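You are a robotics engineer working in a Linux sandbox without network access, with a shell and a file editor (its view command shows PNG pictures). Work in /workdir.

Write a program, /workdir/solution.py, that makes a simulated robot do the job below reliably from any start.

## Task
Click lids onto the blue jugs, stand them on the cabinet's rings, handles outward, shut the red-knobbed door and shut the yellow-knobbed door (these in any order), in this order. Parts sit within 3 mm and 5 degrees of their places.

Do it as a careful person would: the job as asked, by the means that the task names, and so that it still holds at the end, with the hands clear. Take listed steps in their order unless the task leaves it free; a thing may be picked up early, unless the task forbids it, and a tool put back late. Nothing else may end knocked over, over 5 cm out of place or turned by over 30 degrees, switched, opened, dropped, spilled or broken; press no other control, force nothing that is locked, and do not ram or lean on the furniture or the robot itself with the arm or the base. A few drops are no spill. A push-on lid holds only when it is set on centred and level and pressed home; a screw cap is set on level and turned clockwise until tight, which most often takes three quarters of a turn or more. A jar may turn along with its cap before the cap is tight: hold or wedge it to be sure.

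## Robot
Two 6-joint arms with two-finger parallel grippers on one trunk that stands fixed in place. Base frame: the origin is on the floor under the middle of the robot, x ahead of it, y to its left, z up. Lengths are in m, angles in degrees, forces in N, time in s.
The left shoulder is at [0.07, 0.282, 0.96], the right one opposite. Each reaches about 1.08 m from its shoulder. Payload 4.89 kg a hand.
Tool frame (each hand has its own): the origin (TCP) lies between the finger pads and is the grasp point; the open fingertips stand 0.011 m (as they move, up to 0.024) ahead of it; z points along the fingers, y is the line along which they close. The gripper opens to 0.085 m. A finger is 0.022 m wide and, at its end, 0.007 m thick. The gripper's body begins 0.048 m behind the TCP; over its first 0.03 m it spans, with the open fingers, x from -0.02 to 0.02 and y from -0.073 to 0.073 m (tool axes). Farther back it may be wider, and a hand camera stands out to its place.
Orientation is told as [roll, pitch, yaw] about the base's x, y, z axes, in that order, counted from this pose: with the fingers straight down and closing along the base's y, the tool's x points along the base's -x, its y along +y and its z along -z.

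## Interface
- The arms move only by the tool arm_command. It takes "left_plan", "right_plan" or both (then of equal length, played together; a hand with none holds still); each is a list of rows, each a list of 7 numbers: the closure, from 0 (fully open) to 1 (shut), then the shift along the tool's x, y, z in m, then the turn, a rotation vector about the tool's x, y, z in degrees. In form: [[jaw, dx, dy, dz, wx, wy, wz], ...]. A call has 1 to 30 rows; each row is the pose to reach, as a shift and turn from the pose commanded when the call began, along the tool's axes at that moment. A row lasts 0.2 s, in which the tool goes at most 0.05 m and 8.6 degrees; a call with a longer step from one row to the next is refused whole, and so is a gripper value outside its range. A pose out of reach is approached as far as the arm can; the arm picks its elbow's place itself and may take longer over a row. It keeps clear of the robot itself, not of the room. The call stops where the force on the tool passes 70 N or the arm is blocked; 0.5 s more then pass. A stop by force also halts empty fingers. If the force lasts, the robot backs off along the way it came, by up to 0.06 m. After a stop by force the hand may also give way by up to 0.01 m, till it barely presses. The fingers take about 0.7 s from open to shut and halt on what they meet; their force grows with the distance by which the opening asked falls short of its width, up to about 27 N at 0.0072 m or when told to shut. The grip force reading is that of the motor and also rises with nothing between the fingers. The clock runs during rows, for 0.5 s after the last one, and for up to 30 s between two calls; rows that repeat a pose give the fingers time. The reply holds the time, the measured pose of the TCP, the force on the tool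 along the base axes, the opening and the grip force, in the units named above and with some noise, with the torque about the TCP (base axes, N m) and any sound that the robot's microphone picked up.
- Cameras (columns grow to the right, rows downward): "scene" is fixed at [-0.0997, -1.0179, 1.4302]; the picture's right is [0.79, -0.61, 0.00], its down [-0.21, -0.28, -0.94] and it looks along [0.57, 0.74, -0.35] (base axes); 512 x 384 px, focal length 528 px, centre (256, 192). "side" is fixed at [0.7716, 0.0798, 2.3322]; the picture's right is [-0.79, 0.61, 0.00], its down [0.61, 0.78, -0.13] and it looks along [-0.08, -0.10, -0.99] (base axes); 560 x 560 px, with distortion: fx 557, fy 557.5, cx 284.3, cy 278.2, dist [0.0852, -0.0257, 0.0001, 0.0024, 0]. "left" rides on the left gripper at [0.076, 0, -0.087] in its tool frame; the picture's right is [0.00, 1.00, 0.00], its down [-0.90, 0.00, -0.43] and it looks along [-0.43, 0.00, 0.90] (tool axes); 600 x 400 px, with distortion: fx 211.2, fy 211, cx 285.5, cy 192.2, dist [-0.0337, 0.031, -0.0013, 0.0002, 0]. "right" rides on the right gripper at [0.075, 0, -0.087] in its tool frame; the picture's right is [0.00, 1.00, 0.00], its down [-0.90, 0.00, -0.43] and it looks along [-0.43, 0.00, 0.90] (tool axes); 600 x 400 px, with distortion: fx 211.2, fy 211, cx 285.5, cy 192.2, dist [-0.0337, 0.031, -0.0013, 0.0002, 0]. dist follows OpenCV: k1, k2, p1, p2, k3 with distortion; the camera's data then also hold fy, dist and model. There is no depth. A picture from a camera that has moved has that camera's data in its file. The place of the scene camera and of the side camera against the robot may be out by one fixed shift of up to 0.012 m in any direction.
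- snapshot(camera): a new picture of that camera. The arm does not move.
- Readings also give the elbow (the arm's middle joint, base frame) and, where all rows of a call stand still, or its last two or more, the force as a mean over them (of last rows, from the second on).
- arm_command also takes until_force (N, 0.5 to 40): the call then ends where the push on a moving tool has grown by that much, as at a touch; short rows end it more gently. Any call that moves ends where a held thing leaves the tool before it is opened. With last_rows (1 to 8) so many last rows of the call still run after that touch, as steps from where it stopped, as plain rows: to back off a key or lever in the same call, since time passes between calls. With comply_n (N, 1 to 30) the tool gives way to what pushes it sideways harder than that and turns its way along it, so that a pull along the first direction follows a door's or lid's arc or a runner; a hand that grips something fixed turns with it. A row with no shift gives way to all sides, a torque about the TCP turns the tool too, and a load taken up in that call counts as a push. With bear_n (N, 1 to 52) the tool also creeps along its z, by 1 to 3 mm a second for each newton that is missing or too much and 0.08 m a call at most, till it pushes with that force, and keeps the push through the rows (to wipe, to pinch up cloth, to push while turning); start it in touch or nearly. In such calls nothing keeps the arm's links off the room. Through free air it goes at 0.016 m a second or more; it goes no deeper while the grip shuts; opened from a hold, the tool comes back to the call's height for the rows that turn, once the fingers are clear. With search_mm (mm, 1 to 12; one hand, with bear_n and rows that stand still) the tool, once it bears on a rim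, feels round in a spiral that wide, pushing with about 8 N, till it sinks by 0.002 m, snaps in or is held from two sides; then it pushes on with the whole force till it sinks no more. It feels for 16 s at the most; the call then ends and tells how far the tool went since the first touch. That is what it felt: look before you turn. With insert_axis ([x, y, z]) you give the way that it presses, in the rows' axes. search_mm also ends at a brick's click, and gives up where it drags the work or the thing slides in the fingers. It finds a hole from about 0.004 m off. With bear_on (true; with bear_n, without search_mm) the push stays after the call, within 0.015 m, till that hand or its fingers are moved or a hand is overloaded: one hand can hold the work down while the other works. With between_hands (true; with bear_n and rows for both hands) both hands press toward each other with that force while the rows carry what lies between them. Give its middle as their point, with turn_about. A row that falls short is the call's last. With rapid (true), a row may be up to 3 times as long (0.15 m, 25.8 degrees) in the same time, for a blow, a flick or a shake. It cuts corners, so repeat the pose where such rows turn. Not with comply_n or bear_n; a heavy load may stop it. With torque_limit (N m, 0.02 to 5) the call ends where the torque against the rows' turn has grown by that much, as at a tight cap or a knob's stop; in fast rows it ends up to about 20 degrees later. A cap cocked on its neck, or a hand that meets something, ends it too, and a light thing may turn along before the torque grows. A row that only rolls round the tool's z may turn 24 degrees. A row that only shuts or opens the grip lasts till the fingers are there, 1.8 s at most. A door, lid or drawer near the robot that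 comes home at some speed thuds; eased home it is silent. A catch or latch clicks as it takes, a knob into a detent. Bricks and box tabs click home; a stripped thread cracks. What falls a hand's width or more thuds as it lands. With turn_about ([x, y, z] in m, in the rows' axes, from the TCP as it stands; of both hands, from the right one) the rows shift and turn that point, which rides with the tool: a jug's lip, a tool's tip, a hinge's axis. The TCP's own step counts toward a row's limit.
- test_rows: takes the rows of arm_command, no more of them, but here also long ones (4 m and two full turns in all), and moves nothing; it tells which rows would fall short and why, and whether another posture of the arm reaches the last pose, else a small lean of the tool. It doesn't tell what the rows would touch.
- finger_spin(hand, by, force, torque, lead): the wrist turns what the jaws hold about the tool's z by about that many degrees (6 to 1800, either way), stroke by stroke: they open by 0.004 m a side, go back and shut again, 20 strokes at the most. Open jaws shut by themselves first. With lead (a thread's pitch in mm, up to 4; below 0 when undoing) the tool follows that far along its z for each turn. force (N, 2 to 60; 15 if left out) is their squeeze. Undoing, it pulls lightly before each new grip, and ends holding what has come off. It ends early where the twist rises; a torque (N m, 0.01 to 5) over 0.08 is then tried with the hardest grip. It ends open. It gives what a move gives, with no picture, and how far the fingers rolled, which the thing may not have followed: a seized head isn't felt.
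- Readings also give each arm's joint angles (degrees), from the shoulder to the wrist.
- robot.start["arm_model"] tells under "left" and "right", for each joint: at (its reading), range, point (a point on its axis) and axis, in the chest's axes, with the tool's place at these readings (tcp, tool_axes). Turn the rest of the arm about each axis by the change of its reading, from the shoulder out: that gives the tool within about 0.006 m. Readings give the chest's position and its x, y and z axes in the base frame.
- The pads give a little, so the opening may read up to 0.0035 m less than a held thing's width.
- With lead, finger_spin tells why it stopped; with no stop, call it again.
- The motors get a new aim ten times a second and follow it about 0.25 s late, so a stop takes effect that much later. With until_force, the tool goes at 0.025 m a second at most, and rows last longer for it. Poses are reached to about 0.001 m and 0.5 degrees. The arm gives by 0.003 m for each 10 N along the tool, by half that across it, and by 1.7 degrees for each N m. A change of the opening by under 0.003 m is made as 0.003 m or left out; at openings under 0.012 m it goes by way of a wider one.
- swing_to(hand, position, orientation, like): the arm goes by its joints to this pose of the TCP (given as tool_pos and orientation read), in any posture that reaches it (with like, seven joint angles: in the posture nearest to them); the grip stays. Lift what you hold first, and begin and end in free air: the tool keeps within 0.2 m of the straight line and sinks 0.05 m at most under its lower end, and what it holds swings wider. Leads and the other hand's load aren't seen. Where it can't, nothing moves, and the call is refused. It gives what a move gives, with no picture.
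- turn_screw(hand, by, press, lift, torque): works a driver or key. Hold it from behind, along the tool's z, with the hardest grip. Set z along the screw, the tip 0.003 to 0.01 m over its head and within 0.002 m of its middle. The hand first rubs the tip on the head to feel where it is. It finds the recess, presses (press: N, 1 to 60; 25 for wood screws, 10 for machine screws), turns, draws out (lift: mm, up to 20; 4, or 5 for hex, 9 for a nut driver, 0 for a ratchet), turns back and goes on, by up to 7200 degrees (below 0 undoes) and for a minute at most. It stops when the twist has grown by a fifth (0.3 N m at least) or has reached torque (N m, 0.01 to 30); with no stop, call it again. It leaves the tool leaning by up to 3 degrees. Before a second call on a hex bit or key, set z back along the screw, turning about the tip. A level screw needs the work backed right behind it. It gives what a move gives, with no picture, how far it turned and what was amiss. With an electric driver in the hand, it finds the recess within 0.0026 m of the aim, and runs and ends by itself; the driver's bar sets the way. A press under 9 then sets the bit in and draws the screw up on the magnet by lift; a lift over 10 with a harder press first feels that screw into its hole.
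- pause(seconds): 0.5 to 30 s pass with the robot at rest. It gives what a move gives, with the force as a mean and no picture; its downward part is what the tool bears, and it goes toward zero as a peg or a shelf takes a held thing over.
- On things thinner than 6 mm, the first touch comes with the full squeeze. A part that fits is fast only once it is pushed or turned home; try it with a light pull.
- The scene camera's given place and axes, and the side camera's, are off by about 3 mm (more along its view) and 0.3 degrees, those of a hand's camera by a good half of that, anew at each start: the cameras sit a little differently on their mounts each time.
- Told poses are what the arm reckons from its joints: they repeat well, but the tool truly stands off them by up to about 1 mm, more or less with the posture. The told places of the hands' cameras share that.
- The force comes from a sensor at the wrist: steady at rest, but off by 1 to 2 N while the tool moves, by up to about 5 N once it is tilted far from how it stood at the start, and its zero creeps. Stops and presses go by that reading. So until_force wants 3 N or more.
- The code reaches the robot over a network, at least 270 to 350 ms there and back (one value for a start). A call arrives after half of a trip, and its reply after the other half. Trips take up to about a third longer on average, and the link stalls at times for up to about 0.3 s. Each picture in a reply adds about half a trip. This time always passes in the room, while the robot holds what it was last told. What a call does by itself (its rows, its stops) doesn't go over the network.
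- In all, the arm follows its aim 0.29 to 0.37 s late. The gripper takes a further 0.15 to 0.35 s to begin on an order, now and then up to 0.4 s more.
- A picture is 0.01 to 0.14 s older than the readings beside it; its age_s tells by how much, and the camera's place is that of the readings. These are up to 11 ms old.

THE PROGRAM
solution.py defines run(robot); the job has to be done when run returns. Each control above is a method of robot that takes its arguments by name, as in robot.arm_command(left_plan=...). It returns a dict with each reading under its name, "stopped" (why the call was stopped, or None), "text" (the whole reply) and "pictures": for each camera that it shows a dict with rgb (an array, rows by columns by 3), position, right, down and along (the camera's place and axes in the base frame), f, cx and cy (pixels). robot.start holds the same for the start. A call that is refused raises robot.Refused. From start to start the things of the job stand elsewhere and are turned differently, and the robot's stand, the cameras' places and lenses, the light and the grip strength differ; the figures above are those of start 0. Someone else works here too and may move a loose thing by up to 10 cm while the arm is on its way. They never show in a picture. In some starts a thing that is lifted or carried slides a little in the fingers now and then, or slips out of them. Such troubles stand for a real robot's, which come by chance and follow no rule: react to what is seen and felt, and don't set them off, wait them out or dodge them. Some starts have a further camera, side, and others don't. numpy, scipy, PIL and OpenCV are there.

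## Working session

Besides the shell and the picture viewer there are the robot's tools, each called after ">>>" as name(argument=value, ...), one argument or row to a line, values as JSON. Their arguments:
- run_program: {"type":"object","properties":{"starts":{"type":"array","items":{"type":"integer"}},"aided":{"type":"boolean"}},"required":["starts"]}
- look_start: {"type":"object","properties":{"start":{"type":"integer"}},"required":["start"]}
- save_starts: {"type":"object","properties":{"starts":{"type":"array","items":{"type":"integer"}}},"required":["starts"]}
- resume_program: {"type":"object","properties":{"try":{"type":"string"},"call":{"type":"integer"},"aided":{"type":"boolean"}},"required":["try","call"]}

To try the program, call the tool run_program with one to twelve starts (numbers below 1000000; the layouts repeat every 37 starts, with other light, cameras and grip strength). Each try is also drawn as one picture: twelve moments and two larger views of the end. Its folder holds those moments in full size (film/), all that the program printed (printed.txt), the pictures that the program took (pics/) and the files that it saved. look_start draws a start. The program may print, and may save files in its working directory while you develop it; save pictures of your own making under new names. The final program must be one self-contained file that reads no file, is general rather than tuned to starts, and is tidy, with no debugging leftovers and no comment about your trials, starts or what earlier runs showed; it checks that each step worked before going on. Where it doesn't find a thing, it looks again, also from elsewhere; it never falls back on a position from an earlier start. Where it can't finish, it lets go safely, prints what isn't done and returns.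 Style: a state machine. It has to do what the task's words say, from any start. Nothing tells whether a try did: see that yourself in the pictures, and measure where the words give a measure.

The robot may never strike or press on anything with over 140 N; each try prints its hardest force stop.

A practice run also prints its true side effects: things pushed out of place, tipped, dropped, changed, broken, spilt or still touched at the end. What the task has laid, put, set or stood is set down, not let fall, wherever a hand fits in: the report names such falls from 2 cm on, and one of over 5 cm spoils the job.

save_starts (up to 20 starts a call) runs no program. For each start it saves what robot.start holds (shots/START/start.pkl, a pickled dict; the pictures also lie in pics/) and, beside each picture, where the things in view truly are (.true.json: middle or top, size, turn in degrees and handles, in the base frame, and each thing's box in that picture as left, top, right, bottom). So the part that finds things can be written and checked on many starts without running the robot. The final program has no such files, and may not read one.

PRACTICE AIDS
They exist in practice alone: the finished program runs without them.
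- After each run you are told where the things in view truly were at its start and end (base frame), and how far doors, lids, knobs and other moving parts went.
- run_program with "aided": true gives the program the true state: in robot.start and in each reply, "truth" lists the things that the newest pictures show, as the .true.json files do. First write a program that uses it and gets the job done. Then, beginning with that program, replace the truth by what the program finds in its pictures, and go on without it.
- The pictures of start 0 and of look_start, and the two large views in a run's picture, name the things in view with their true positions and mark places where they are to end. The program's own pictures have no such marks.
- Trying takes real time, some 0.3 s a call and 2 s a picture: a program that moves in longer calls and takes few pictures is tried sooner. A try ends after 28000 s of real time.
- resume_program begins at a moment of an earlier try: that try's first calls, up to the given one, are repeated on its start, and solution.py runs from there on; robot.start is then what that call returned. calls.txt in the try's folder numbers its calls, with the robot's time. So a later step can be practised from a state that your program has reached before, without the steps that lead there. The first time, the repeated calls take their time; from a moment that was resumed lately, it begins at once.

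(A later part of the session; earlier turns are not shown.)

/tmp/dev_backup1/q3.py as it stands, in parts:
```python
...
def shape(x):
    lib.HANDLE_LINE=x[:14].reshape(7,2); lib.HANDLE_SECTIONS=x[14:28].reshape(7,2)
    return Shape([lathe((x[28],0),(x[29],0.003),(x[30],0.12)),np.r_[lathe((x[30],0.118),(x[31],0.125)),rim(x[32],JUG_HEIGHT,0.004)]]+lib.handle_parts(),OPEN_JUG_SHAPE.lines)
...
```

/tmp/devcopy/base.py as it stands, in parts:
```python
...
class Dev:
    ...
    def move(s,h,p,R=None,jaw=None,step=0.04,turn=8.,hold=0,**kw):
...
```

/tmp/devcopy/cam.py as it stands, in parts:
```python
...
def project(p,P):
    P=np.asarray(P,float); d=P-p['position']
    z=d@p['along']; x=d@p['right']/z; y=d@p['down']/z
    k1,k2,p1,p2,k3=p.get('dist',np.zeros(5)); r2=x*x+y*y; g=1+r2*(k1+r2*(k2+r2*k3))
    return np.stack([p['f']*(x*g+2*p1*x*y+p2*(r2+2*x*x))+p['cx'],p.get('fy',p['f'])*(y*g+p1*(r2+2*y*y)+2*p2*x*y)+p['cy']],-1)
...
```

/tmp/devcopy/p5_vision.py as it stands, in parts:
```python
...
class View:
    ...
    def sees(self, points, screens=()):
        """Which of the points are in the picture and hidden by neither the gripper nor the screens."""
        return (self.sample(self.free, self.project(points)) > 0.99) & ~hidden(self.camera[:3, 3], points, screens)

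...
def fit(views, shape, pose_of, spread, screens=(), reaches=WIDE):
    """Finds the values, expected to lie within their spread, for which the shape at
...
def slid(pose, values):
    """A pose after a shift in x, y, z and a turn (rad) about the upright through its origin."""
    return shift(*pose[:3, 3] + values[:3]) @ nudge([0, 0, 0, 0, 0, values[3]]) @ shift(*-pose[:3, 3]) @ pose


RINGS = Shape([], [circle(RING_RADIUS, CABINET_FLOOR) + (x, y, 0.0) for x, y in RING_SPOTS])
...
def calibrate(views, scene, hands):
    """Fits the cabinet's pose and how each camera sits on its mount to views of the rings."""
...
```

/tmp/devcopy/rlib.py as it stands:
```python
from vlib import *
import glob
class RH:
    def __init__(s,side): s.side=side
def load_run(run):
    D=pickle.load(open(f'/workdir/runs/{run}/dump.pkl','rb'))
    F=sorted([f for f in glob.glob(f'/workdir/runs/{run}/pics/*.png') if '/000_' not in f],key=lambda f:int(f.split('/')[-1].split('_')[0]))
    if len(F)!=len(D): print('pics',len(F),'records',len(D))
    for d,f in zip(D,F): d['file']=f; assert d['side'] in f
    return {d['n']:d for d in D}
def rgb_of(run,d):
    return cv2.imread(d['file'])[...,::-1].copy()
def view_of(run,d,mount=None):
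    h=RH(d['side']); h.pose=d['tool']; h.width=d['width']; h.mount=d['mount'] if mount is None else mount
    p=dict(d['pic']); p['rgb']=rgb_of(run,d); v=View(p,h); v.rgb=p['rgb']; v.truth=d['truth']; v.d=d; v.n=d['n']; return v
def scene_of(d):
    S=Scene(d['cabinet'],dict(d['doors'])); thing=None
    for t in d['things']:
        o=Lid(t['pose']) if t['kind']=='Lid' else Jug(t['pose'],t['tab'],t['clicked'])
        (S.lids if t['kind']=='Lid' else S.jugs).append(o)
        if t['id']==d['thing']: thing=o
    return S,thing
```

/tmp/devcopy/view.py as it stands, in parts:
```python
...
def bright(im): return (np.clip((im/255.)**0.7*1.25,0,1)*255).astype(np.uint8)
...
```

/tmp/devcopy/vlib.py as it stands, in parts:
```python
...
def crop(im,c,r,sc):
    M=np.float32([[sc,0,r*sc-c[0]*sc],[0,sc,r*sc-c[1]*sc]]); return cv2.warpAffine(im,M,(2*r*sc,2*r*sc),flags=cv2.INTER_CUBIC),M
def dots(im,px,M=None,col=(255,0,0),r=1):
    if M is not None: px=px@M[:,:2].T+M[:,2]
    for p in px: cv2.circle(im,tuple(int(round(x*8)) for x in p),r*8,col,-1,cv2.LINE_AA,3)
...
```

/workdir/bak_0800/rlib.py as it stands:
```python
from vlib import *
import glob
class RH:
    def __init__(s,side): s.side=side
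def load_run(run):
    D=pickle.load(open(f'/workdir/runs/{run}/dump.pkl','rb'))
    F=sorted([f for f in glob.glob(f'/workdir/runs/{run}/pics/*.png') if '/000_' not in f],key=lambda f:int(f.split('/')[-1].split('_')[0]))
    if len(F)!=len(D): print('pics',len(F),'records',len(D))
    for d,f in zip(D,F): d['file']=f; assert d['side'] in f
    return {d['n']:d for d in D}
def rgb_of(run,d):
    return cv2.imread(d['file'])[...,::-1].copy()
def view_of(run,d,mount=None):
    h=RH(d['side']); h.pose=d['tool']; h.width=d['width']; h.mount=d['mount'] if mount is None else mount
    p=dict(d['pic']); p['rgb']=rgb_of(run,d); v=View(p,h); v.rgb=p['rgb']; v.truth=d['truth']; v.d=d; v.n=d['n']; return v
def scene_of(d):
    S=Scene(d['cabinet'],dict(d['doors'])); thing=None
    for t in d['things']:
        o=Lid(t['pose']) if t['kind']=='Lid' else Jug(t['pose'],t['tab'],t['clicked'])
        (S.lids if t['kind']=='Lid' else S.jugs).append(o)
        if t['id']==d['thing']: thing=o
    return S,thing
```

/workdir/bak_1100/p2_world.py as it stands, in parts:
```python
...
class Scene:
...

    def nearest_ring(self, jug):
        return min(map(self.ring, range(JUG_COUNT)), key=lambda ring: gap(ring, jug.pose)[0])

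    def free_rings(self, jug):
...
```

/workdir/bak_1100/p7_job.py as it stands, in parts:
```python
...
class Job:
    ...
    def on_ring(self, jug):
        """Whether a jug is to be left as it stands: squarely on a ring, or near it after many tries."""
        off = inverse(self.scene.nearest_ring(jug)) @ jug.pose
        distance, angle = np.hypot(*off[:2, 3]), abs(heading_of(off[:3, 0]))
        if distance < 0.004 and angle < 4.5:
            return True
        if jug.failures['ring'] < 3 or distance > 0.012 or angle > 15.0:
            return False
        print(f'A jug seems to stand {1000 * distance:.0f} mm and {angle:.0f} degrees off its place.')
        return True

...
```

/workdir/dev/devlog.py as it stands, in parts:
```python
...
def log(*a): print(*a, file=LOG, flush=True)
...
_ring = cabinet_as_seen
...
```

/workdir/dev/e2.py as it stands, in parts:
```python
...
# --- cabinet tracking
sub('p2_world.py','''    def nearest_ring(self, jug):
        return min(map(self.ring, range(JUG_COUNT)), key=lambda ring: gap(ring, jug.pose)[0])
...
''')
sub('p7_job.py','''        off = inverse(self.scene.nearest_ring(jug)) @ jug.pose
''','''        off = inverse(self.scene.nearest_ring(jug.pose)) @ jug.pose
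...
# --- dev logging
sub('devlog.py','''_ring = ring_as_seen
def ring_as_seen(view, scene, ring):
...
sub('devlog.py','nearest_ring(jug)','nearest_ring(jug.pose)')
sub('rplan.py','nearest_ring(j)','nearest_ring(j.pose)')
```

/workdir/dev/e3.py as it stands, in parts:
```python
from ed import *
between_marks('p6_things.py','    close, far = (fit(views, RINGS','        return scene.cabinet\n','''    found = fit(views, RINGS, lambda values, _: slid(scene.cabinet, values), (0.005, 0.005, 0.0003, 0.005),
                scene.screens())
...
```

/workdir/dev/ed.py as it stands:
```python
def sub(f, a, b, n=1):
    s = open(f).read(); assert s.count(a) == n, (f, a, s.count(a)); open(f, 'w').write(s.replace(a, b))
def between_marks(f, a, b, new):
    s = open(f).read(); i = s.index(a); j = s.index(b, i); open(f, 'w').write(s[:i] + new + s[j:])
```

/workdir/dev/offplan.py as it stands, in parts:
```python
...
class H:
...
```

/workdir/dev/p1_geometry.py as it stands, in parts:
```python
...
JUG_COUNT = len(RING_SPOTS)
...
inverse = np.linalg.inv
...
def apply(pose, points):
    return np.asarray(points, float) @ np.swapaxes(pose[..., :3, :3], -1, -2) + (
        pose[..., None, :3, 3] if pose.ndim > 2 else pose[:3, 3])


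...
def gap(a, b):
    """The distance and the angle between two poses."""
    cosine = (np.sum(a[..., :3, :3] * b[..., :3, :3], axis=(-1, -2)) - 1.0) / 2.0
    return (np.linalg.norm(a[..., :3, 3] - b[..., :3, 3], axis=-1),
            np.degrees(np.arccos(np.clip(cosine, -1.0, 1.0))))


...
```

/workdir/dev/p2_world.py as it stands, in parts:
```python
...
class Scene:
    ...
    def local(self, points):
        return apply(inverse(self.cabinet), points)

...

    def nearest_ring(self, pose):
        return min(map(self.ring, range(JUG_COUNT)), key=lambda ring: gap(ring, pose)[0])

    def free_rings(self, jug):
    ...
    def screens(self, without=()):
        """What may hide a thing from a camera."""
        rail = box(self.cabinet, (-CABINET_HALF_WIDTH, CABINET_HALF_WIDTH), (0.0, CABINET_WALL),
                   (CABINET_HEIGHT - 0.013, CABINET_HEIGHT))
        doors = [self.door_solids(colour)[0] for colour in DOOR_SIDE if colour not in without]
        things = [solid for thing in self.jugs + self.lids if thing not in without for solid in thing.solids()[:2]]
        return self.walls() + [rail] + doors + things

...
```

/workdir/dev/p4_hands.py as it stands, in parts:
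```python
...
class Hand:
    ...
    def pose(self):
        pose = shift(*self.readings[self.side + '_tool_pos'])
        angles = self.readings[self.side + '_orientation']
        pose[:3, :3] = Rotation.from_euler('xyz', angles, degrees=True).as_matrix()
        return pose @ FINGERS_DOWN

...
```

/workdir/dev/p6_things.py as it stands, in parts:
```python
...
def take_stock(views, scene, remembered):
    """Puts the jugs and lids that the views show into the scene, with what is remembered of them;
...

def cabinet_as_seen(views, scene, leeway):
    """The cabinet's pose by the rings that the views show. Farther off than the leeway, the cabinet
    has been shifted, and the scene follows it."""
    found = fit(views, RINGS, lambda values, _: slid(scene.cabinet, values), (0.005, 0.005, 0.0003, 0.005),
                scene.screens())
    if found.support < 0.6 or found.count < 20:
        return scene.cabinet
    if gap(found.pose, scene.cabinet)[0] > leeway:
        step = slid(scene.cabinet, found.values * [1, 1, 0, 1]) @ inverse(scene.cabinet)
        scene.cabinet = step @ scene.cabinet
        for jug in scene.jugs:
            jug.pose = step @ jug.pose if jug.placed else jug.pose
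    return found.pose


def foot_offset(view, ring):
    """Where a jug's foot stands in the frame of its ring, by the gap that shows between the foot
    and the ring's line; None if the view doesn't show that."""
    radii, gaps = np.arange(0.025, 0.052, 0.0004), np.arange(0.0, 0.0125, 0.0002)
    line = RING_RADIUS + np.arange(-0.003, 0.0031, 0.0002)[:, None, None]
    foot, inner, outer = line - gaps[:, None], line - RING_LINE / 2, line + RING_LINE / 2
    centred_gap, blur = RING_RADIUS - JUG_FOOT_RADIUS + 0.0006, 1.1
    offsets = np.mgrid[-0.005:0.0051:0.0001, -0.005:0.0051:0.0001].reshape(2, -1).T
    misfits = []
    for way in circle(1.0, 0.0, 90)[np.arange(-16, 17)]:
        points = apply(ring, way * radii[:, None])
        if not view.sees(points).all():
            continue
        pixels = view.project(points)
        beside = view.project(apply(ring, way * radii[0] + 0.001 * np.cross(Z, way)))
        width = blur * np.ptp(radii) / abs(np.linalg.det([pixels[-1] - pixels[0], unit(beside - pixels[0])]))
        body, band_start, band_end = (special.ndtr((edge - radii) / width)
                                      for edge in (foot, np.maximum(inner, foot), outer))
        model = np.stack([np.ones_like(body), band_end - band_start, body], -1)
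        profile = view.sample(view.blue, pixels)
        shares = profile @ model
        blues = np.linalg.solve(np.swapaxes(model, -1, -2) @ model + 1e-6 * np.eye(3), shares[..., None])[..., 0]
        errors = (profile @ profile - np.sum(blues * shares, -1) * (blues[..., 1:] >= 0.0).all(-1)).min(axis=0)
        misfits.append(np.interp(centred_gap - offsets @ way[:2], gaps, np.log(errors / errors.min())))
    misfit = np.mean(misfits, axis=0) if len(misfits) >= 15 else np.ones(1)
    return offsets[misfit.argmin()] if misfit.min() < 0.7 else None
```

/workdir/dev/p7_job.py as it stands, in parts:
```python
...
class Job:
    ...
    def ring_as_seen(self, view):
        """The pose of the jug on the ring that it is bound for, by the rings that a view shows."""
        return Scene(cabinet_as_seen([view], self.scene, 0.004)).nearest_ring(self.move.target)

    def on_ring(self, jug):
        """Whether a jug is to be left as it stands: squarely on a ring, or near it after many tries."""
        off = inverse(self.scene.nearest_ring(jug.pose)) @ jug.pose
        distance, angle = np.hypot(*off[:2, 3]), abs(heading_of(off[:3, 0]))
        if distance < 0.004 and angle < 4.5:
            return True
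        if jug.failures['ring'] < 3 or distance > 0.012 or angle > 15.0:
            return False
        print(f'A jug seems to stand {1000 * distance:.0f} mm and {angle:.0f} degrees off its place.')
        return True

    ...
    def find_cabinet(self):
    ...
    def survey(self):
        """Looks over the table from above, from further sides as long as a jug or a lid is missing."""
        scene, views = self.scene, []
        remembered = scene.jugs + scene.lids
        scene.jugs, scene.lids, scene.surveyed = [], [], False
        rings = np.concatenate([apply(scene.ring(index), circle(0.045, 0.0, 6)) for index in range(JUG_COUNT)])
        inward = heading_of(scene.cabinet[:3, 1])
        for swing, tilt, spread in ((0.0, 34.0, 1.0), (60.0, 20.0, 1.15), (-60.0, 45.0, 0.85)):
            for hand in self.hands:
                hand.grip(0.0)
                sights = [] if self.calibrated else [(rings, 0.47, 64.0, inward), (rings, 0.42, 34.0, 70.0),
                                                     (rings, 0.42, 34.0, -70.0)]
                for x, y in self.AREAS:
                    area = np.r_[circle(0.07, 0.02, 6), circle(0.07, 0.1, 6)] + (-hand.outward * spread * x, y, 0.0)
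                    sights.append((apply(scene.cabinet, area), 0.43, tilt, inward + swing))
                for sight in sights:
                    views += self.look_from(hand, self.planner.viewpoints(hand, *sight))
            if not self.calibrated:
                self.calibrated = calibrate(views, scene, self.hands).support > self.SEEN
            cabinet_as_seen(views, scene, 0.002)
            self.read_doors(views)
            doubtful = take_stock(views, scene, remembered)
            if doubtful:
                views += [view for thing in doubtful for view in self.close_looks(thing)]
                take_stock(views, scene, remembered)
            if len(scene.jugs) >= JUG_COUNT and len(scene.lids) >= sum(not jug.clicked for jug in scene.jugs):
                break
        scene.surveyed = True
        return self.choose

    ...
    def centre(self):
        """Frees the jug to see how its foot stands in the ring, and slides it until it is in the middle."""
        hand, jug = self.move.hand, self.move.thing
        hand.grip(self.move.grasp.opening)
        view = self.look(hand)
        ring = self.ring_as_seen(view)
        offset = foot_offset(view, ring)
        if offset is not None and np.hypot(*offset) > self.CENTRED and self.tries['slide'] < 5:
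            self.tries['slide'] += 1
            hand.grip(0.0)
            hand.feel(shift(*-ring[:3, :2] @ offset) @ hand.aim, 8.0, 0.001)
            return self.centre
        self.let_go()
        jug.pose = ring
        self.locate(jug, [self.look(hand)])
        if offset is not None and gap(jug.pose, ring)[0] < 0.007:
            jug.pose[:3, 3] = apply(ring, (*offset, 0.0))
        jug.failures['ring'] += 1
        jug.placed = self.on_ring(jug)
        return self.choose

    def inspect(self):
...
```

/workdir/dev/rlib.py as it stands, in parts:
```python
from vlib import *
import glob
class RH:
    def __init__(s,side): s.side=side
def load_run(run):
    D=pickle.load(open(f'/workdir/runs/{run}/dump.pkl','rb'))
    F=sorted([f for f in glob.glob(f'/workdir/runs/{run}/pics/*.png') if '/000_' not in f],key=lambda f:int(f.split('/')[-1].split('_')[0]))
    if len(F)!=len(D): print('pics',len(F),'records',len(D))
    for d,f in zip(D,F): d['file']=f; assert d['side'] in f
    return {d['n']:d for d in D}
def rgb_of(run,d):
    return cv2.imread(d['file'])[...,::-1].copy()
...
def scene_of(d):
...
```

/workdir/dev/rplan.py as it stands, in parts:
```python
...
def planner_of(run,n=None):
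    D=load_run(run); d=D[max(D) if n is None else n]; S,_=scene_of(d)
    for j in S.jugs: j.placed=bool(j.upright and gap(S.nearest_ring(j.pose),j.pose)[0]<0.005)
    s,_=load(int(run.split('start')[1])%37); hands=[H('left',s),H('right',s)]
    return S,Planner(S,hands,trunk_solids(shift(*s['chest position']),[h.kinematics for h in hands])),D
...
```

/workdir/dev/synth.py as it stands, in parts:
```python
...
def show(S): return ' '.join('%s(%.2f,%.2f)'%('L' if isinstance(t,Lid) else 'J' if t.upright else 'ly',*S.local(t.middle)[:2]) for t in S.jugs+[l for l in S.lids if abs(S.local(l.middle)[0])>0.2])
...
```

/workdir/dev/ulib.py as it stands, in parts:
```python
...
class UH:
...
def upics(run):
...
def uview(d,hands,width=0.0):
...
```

```bash
cd /workdir/dev; cat > e4.py <<'E'
from ed import *
between_marks('p6_things.py','def cabinet_as_seen(','def foot_offset(','''def cabinet_as_seen(views, scene):
    """The pose of the cabinet, which a push may have shifted, by the rings that the views show."""
    found = fit(views, RINGS, lambda values, _: slid(scene.cabinet, values), (0.005, 0.005, 0.0003, 0.005),
                scene.screens())
    return found.pose if found.support > 0.55 and found.count >= 20 else scene.cabinet


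''')
sub('p7_job.py','''            cabinet_as_seen(views, scene, 0.002)
''','')
sub('p7_job.py','''        scene.surveyed = True
''','''        scene.surveyed, cabinet = True, cabinet_as_seen(views, scene)
        if gap(cabinet, scene.cabinet)[0] > 0.002:
            scene.cabinet = cabinet
''')
sub('p7_job.py','''        return Scene(cabinet_as_seen([view], self.scene, 0.004)).nearest_ring(self.move.target)
''','''        return cabinet_as_seen([view], self.scene) @ inverse(self.scene.cabinet) @ self.move.target
''')
sub('p7_job.py','''            jug.pose[:3, 3] = apply(ring, (*offset, 0.0))
        jug.failures['ring'] += 1
        jug.placed = self.on_ring(jug)
        return self.choose
''','''            jug.pose[:3, 3] = apply(self.move.target, (*offset, 0.0))
        jug.failures['ring'] += 1
        jug.placed = self.on_ring(jug)
        return self.choose if gap(ring, self.move.target)[0] < 0.005 else self.survey
''')
sub('p2_world.py','''    def nearest_ring(self, pose):
        return min(map(self.ring, range(JUG_COUNT)), key=lambda ring: gap(ring, pose)[0])
''','''    def nearest_ring(self, jug):
        return min(map(self.ring, range(JUG_COUNT)), key=lambda ring: gap(ring, jug.pose)[0])
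''')
sub('p7_job.py','nearest_ring(jug.pose)','nearest_ring(jug)'); sub('devlog.py','nearest_ring(jug.pose)','nearest_ring(jug)'); sub('rplan.py','nearest_ring(j.pose)','nearest_ring(j)')
sub('devlog.py','''def cabinet_as_seen(views, scene, leeway):
    c = scene.cabinet; r = _ring(views, scene, leeway); log('    cabinet seen off', (inverse(c) @ r)[:3, 3] * 1000, 'SHIFTED' * (c is not scene.cabinet)); return r
''','''def cabinet_as_seen(views, scene):
    c = scene.cabinet; r = _ring(views, scene); log('    cabinet seen off', (inverse(c) @ r)[:3, 3] * 1000); return r
''')
E
python3 e4.py; grep -n "def survey" -A32 p7_job.py | tail -14; cat > q29.py <<'E'
from ulib import *
D={d['k']:d for d in upics('026_start309')}; H={s:UH(s) for s in ('left','right')}
L=list(D.values()); V=[uview(d,H) for d in L[:2]]; S=Scene(find_cabinet(V)); S.doors=dict(red=112,yellow=112)
calibrate([uview(d,H) for d in L[2:16]],S,list(H.values())); c=S.cabinet
for ks in ((548,550,552,554,559,561,563,565),(629,631,633,635,639,641,643,645),(850,852,854,857,861,863,865,868)):
    S.cabinet=c; V=[uview(D[k],H) for k in ks]; take_stock(V,S,[]); f=fit(V, RINGS, lambda values, _: slid(c, values), (0.005, 0.005, 0.0003, 0.005),S.screens()); print(ks[0],f.support,f.count,(inverse(c)@f.pose)[:3,3]*1000,[S.local(j.pose[:3,3])*1000 for j in S.jugs],len(S.lids))
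E
OMP_NUM_THREADS=1 python3 q29.py; grep -n "" /workdir/runs/025_start230/log.txt | grep -v "stop=\|feel left\|door " | sed -n '/FORCED/,$p' | cut -c1-175 | grep -A200 "no move" | head -30
```

```text
208-            self.read_doors(views)
209-            doubtful = take_stock(views, scene, remembered)
210-            if doubtful:
211-                views += [view for thing in doubtful for view in self.close_looks(thing)]
212-                take_stock(views, scene, remembered)
213-            if len(scene.jugs) >= JUG_COUNT and len(scene.lids) >= sum(not jug.clicked for jug in scene.jugs):
214-                break
215-        scene.surveyed, cabinet = True, cabinet_as_seen(views, scene)
216-        if gap(cabinet, scene.cabinet)[0] > 0.002:
217-            scene.cabinet = cabinet
218-        return self.choose
219-
220-    def choose(self):
221-        if sum(jug.placed for jug in self.scene.jugs) == JUG_COUNT:
548 0.5892434087938905 407 [0.5 5.6 0.2] [array([112.4, -85.5,   0. ]), array([-112.6,   98.5,    9.5]), array([-544.2,  281.7,   23.9])] 2
629 0.4613658746455036 434 [0.  7.5 0.1] [array([-112.9,   99.5,    9.5]), array([105.4, 112. ,   9.5]), array([-546. ,  283.2,   22.9])] 2
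850 0.5197380063188967 357 [-0.4 10.4  0. ] [array([117.2, 111.7,   9.5]), array([-1. , 93.2,  9.5]), array([-113.5,  112.4,    9.5])] 3
281:TROUBLE choose no move is left that would help
282: recover #471 t=1217 real=2405 
283: survey #474 t=1237 real=2414 
286:  stock from 8 views; doors {'red': 110.51389857285687, 'yellow': 110.19596800739973} cabinet [814.8  86.9 721.8] -44.9 [([0.685, 0.216, 0.722], 112.0), ([0.944, -0.043, 0
287:     Jug [-184.8  171.    48. ] kept -125.44294759873131 True  err [-24.   -5.1  21.3] [-111.2  -21.1  103.8] dyaw -9 tilt 97/96
288:     Jug [-112.7   93.9    9.8] kept -118.81685737007523 True  err [-1.5  0.4 -0.9] [-2.2  0.4 -0.4] dyaw -0 tilt 0/0
289:     Jug [ 0.6 93.2 10. ] kept 130.3227993663579 True  err [-1.4 -1.3 -0.7] [-0.8 -2.5 -0.2] dyaw 1 tilt 0/0
290: choose #495 t=1279 real=2533 
291:TROUBLE choose no move is left that would help
292: recover #495 t=1279 real=2560 
293: survey #497 t=1317 real=2581 
296:  stock from 8 views; doors {'red': 110.48910681290867, 'yellow': 110.05470784505916} cabinet [814.8  86.9 721.8] -44.9 [([0.685, 0.216, 0.722], 112.0), ([0.944, -0.043, 0
297:     Jug [-185.9  170.    49.4] kept -125.44294759873131 True  err [-24.8  -4.8  22. ] [-112.4  -20.   104. ] dyaw -9 tilt 97/96
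298:     Jug [-113.    93.6    9.8] kept -118.81685737007523 True  err [-2.   0.4 -0.9] [-2.5  0.3 -0.4] dyaw -0 tilt 0/0
299:     Jug [ 0.4 93.2 10. ] kept 130.3227993663579 True  err [-1.5 -1.2 -0.7] [-1.  -2.4 -0.2] dyaw 1 tilt 0/0
300: choose #514 t=1351 real=2662 
301:TIME CAP
302: finish #514 t=1351 real=2662 
303:END {'move': 12, 'seat': 1, 'trouble': 6, 'refuge': 0, 'slide': 1, 'stuck': 2} real=2684
```

```bash
cd /workdir/dev; cat > q30.py <<'E'
from rlib import *
run='025_start257'; D=load_run(run); d=D[312]; v=view_of(run,d); S,_=scene_of(d); ims=[]
f=fit([v],RINGS,lambda x,_:slid(S.cabinet,x),(0.005,0.005,0.0003,0.005),S.screens()); print(f.support,(inverse(S.cabinet)@f.pose)[:3,3]*1000)
im=cv2.resize(bright(v.rgb)[:133,150:450],None,fx=3,fy=3,interpolation=cv2.INTER_CUBIC); M=np.float32([[3,0,-449],[0,3,1]])
dots(im,v.project(apply(f.pose,f.points)),M); dots(im,v.project(apply(S.cabinet,f.points)),M,(0,255,0)); ims.append(im)
run='025_start230'; D=load_run(run); 
L=[d for d in D.values() if 474<d['n']<496]; print([(d['n'],d['side'][0]) for d in L])
S,_=scene_of(D[max(D)]); j=[t for t in D[max(D)]['things']]
T=[t for d in L for t in d['truth'] if t['name']=='small blue jug' and t['tilt']>30]; print(T[0])
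for d in L:
    v=view_of(run,d); c=v.project(np.array(T[0]['centre']))
    if v.sees(np.array([T[0]['centre']])).all(): im,M=crop(bright(v.rgb),c,66,3); ims.append(im[:399])
cv2.imwrite('t.png',np.hstack([cv2.resize(i,(i.shape[1],399)) for i in ims[:4]])[...,::-1])
E
python3 q30.py; grep -n "" /workdir/runs/025_start230/log.txt | sed -n '/FORCED/,$p' | grep "stock\|Jug \[\|TROUBLE\|APPROACH\|FORCED" | cut -c1-165 | head -24
```

```text
0.5298754080857299 [-2.71  1.75  0.03]
[(478, 'l'), (480, 'l'), (482, 'l'), (485, 'l'), (489, 'r'), (491, 'r'), (493, 'r'), (495, 'r')]
{'name': 'small blue jug', 'centre': [0.797, 0.412, 0.756], 'size': [0.09, 0.135, 0.147], 'yaw': -150.0, 'tilt': 97, 'foot_top_z': [0.676, 0.836], 'handles': [[0.846, 0.442, 0.725]]}
196:FORCED DROP at [-360.3   46.4  234.6] tab
197:TROUBLE carry forced drop
202:  stock from 8 views; doors {'red': 110.48093116131909, 'yellow': 110.14236631610417} cabinet [814.8  86.9 721.8] -44.9 [([0.685, 0.216, 0.722], 112.0), ([0.944,
203:     Jug [-370.4 -143.9    0. ] kept -118.81685737007523 True  err [-1.6 -1.2 -0.7] [-1.7 -0.8 -0.2] dyaw -0 tilt 0/0
204:     Jug [ 364.5 -124.6    0. ] kept 130.3227993663579 True  err [-1.2 -0.1 -0.7] [-0.8 -1.  -0.2] dyaw -0 tilt 0/0
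205:     Jug [-180.8  193.4   30.1]  -125.44294759873131 True DOUBT err [-21.2  -2.3   6.1] [-128.1  -40.7   66.9] dyaw -6 tilt 97/88
206:TROUBLE survey a jug nearby has left its place
211:  stock from 8 views; doors {'red': 110.55536380986047, 'yellow': 110.06136265269228} cabinet [814.8  86.9 721.8] -44.9 [([0.685, 0.216, 0.722], 112.0), ([0.944,
212:     Jug [-370.3 -144.     0. ] kept -118.81685737007523 True  err [-1.7 -1.3 -0.7] [-1.9 -0.9 -0.2] dyaw -0 tilt 0/0
213:     Jug [ 364.6 -124.7    0. ] kept 130.3227993663579 True  err [-1.3 -0.3 -0.7] [-0.9 -1.1 -0.2] dyaw -0 tilt 0/0
214:     Jug [-179.4  183.9   34.7]  -125.44294759873131 True DOUBT err [-25.3  -8.5   8.8] [-134.5  -45.3   65.2] dyaw -7 tilt 97/89
215:  stock from 10 views; doors {'red': 110.55536380986047, 'yellow': 110.06136265269228} cabinet [814.8  86.9 721.8] -44.9 [([0.685, 0.216, 0.722], 112.0), ([0.944
216:     Jug [-370.3 -144.     0. ] kept -118.81685737007523 True  err [-1.7 -1.3 -0.7] [-1.9 -0.9 -0.2] dyaw -0 tilt 0/0
217:     Jug [ 364.6 -124.7    0. ] kept 130.3227993663579 True  err [-1.3 -0.3 -0.7] [-0.9 -1.1 -0.2] dyaw -0 tilt 0/0
218:     Jug [-187.3  169.5   45.3]  -125.44294759873131 True DOUBT err [-22.2  -2.9  21.4] [-98.6 -15.4 109.5] dyaw -12 tilt 97/95
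220:APPROACH #382 t=982 real=2151 right Jug shelve 65>65 (0.36,-0.12)>(0.00,0.09)  c2.4
243:APPROACH #414 t=1086 real=2254 left Jug tab 0>0 (-0.37,-0.14)>(-0.37,-0.06)  c4.2
258:APPROACH #436 t=1135 real=2296 right Jug shelve 65>65 (-0.37,-0.06)>(-0.11,0.09)  c2.6
281:TROUBLE choose no move is left that would help
286:  stock from 8 views; doors {'red': 110.51389857285687, 'yellow': 110.19596800739973} cabinet [814.8  86.9 721.8] -44.9 [([0.685, 0.216, 0.722], 112.0), ([0.944,
287:     Jug [-184.8  171.    48. ] kept -125.44294759873131 True  err [-24.   -5.1  21.3] [-111.2  -21.1  103.8] dyaw -9 tilt 97/96
288:     Jug [-112.7   93.9    9.8] kept -118.81685737007523 True  err [-1.5  0.4 -0.9] [-2.2  0.4 -0.4] dyaw -0 tilt 0/0
289:     Jug [ 0.6 93.2 10. ] kept 130.3227993663579 True  err [-1.4 -1.3 -0.7] [-0.8 -2.5 -0.2] dyaw 1 tilt 0/0
291:TROUBLE choose no move is left that would help
```

View /workdir/dev/t.png

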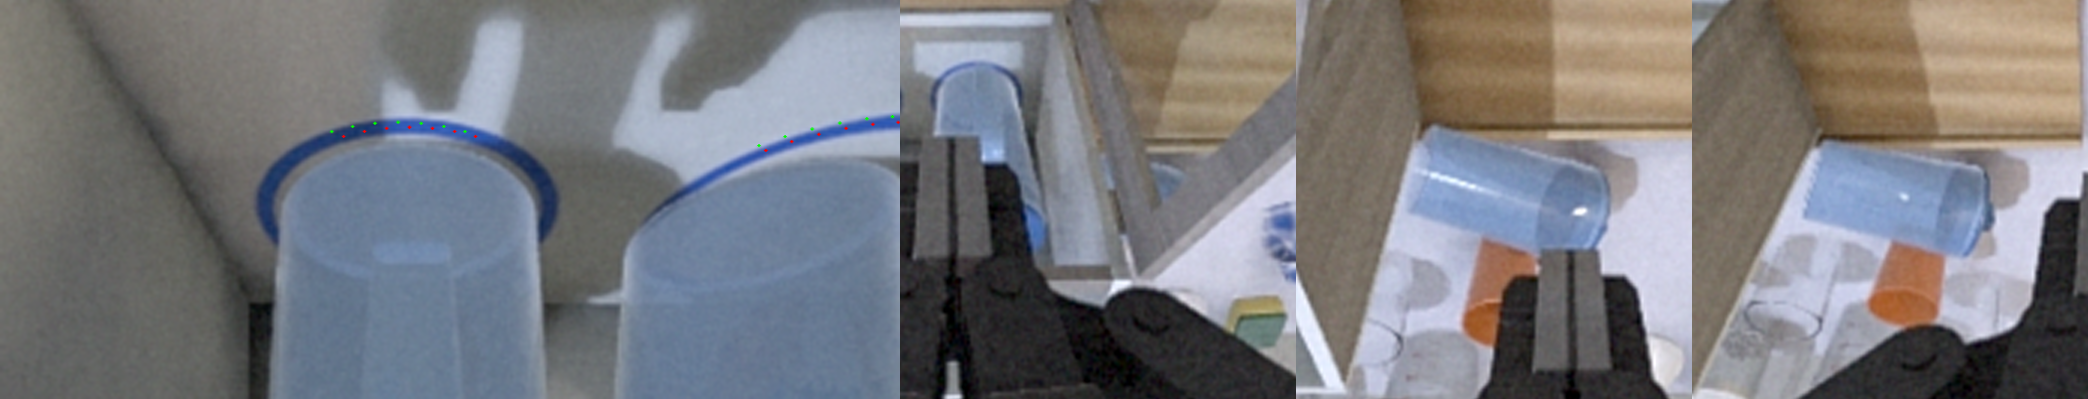

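```bash
cd /workdir/dev; ls -la; wc -l p*.py
```

```text
total 9396
drwxr-xr-x  2 agent agent    4096 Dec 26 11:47 .
drwxr-xr-x 10 agent agent    4096 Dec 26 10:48 ..
-rw-r--r--  1 agent agent   10158 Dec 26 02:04 aided1.py
-rw-r--r--  1 agent agent    3441 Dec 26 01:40 base.py
-rw-r--r--  1 agent agent     429 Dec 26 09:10 c0.txt
-rw-r--r--  1 agent agent     540 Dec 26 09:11 c1.txt
-rw-r--r--  1 agent agent     998 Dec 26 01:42 cam.py
-rw-r--r--  1 agent agent    2875 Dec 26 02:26 collect.py
-rw-r--r--  1 agent agent     339 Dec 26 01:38 common.py
-rw-r--r--  1 agent agent    1720 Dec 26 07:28 cover.py
-rw-r--r--  1 agent agent     596 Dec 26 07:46 cover2.py
-rwxr-xr-x  1 agent agent      59 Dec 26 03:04 dev.sh
-rwxr-xr-x  1 agent agent      67 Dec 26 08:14 devh.sh
-rw-r--r--  1 agent agent    6562 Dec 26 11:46 devlog.py
-rw-r--r--  1 agent agent   10494 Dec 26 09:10 e1.py
-rw-r--r--  1 agent agent    6422 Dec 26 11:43 e2.py
-rw-r--r--  1 agent agent     313 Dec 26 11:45 e3.py
-rw-r--r--  1 agent agent    2258 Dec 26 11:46 e4.py
-rw-r--r--  1 agent agent     259 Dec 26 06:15 ed.py
-rw-r--r--  1 agent agent    1774 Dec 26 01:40 exp1.py
-rw-r--r--  1 agent agent    2151 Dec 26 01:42 exp2.py
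-rw-r--r--  1 agent agent    2045 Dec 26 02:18 exp3.py
-rw-r--r--  1 agent agent    1438 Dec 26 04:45 exp4.py
-rw-r--r--  1 agent agent    1502 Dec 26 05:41 exp5.py
-rw-r--r--  1 agent agent     917 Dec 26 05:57 exp6.py
-rw-r--r--  1 agent agent    1832 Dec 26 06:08 exp7.py
-rw-r--r--  1 agent agent    1530 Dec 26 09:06 exp8.py
-rw-r--r--  1 agent agent    1014 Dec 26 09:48 exp9.py
-rw-r--r--  1 agent agent    2039 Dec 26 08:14 hook.py
-rw-r--r--  1 agent agent     155 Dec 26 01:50 lib.py
-rw-r--r--  1 agent agent 3041556 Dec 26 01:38 m_scene.png
-rw-r--r--  1 agent agent 4738497 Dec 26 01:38 m_side.png
-rwxr-xr-x  1 agent agent     105 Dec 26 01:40 mk.sh
-rw-r--r--  1 agent agent    2316 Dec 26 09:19 o1.txt
-rw-r--r--  1 agent agent    2163 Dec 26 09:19 o2.txt
-rw-r--r--  1 agent agent    1914 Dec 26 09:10 offplan.py
-rw-r--r--  1 agent agent    5761 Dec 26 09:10 p1_geometry.py
-rw-r--r--  1 agent agent   22022 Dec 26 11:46 p2_world.py
-rw-r--r--  1 agent agent   24296 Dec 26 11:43 p3_plans.py
-rw-r--r--  1 agent agent    5324 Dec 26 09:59 p4_hands.py
-rw-r--r--  1 agent agent   13599 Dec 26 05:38 p5_vision.py
-rw-r--r--  1 agent agent   16066 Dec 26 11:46 p6_things.py
-rw-r--r--  1 agent agent   23368 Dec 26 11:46 p7_job.py
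-rw-r--r--  1 agent agent     543 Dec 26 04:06 pics.py
-rw-r--r--  1 agent agent     897 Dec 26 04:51 q.py
-rw-r--r--  1 agent agent    3031 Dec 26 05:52 q10.py
-rw-r--r--  1 agent agent    2533 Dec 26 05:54 q11.py
-rw-r--r--  1 agent agent    1463 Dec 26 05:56 q12.py
-rw-r--r--  1 agent agent     494 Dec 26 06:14 q13.py
-rw-r--r--  1 agent agent    1183 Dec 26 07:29 q14.py
-rw-r--r--  1 agent agent     947 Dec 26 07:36 q15.py
-rw-r--r--  1 agent agent    1143 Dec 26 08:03 q16.py
-rw-r--r--  1 agent agent     424 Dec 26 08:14 q17.py
-rw-r--r--  1 agent agent     883 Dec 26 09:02 q18.py
-rw-r--r--  1 agent agent     683 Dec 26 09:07 q19.py
-rw-r--r--  1 agent agent     882 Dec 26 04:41 q2.py
-rw-r--r--  1 agent agent     387 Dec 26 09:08 q20.py
-rw-r--r--  1 agent agent     107 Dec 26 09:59 q21.py
-rw-r--r--  1 agent agent     740 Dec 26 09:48 q22.py
-rw-r--r--  1 agent agent     329 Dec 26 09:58 q23.py
-rw-r--r--  1 agent agent    1189 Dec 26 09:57 q24.py
-rw-r--r--  1 agent agent     737 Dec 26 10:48 q25.py
-rw-r--r--  1 agent agent     663 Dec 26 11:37 q26.py
-rw-r--r--  1 agent agent    1486 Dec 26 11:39 q27.py
-rw-r--r--  1 agent agent    1215 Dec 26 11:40 q28.py
-rw-r--r--  1 agent agent     682 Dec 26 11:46 q29.py
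-rw-r--r--  1 agent agent    3617 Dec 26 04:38 q3.py
-rw-r--r--  1 agent agent    1044 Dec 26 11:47 q30.py
-rw-r--r--  1 agent agent    1057 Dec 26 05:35 q4.py
-rw-r--r--  1 agent agent    1136 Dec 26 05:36 q5.py
-rw-r--r--  1 agent agent    1397 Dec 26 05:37 q6.py
-rw-r--r--  1 agent agent    1409 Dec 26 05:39 q7.py
-rw-r--r--  1 agent agent    2049 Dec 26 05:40 q8.py
-rw-r--r--  1 agent agent     499 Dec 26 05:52 q9.py
-rw-r--r--  1 agent agent    1087 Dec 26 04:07 rlib.py
-rw-r--r--  1 agent agent     862 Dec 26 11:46 rplan.py
-rw-r--r--  1 agent agent    3031 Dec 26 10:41 s0.txt
-rw-r--r--  1 agent agent    3475 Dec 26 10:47 s1.txt
-rw-r--r--  1 agent agent     414 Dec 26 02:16 show.py
-rw-r--r--  1 agent agent    1790 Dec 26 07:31 stock.py
-rw-r--r--  1 agent agent    1731 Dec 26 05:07 summ.py
-rw-r--r--  1 agent agent    1954 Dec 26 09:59 synth.py
-rw-r--r--  1 agent agent  951656 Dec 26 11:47 t.png
-rw-r--r--  1 agent agent  397034 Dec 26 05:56 t1.png
-rw-r--r--  1 agent agent    1095 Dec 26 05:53 truth.py
-rw-r--r--  1 agent agent     964 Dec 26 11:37 ulib.py
-rw-r--r--  1 agent agent     398 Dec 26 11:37 upic.py
-rw-r--r--  1 agent agent     546 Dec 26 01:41 view.py
-rw-r--r--  1 agent agent    2292 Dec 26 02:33 vlib.py
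-rw-r--r--  1 agent agent     602 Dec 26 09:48 way.pkl
-rw-r--r--  1 agent agent     429 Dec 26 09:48 way.txt
-rw-r--r--  1 agent agent     750 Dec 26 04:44 zoom.py
   167 p1_geometry.py
   460 p2_world.py
   439 p3_plans.py
   125 p4_hands.py
   258 p5_vision.py
   289 p6_things.py
   495 p7_job.py
    11 pics.py
  2244 total
```

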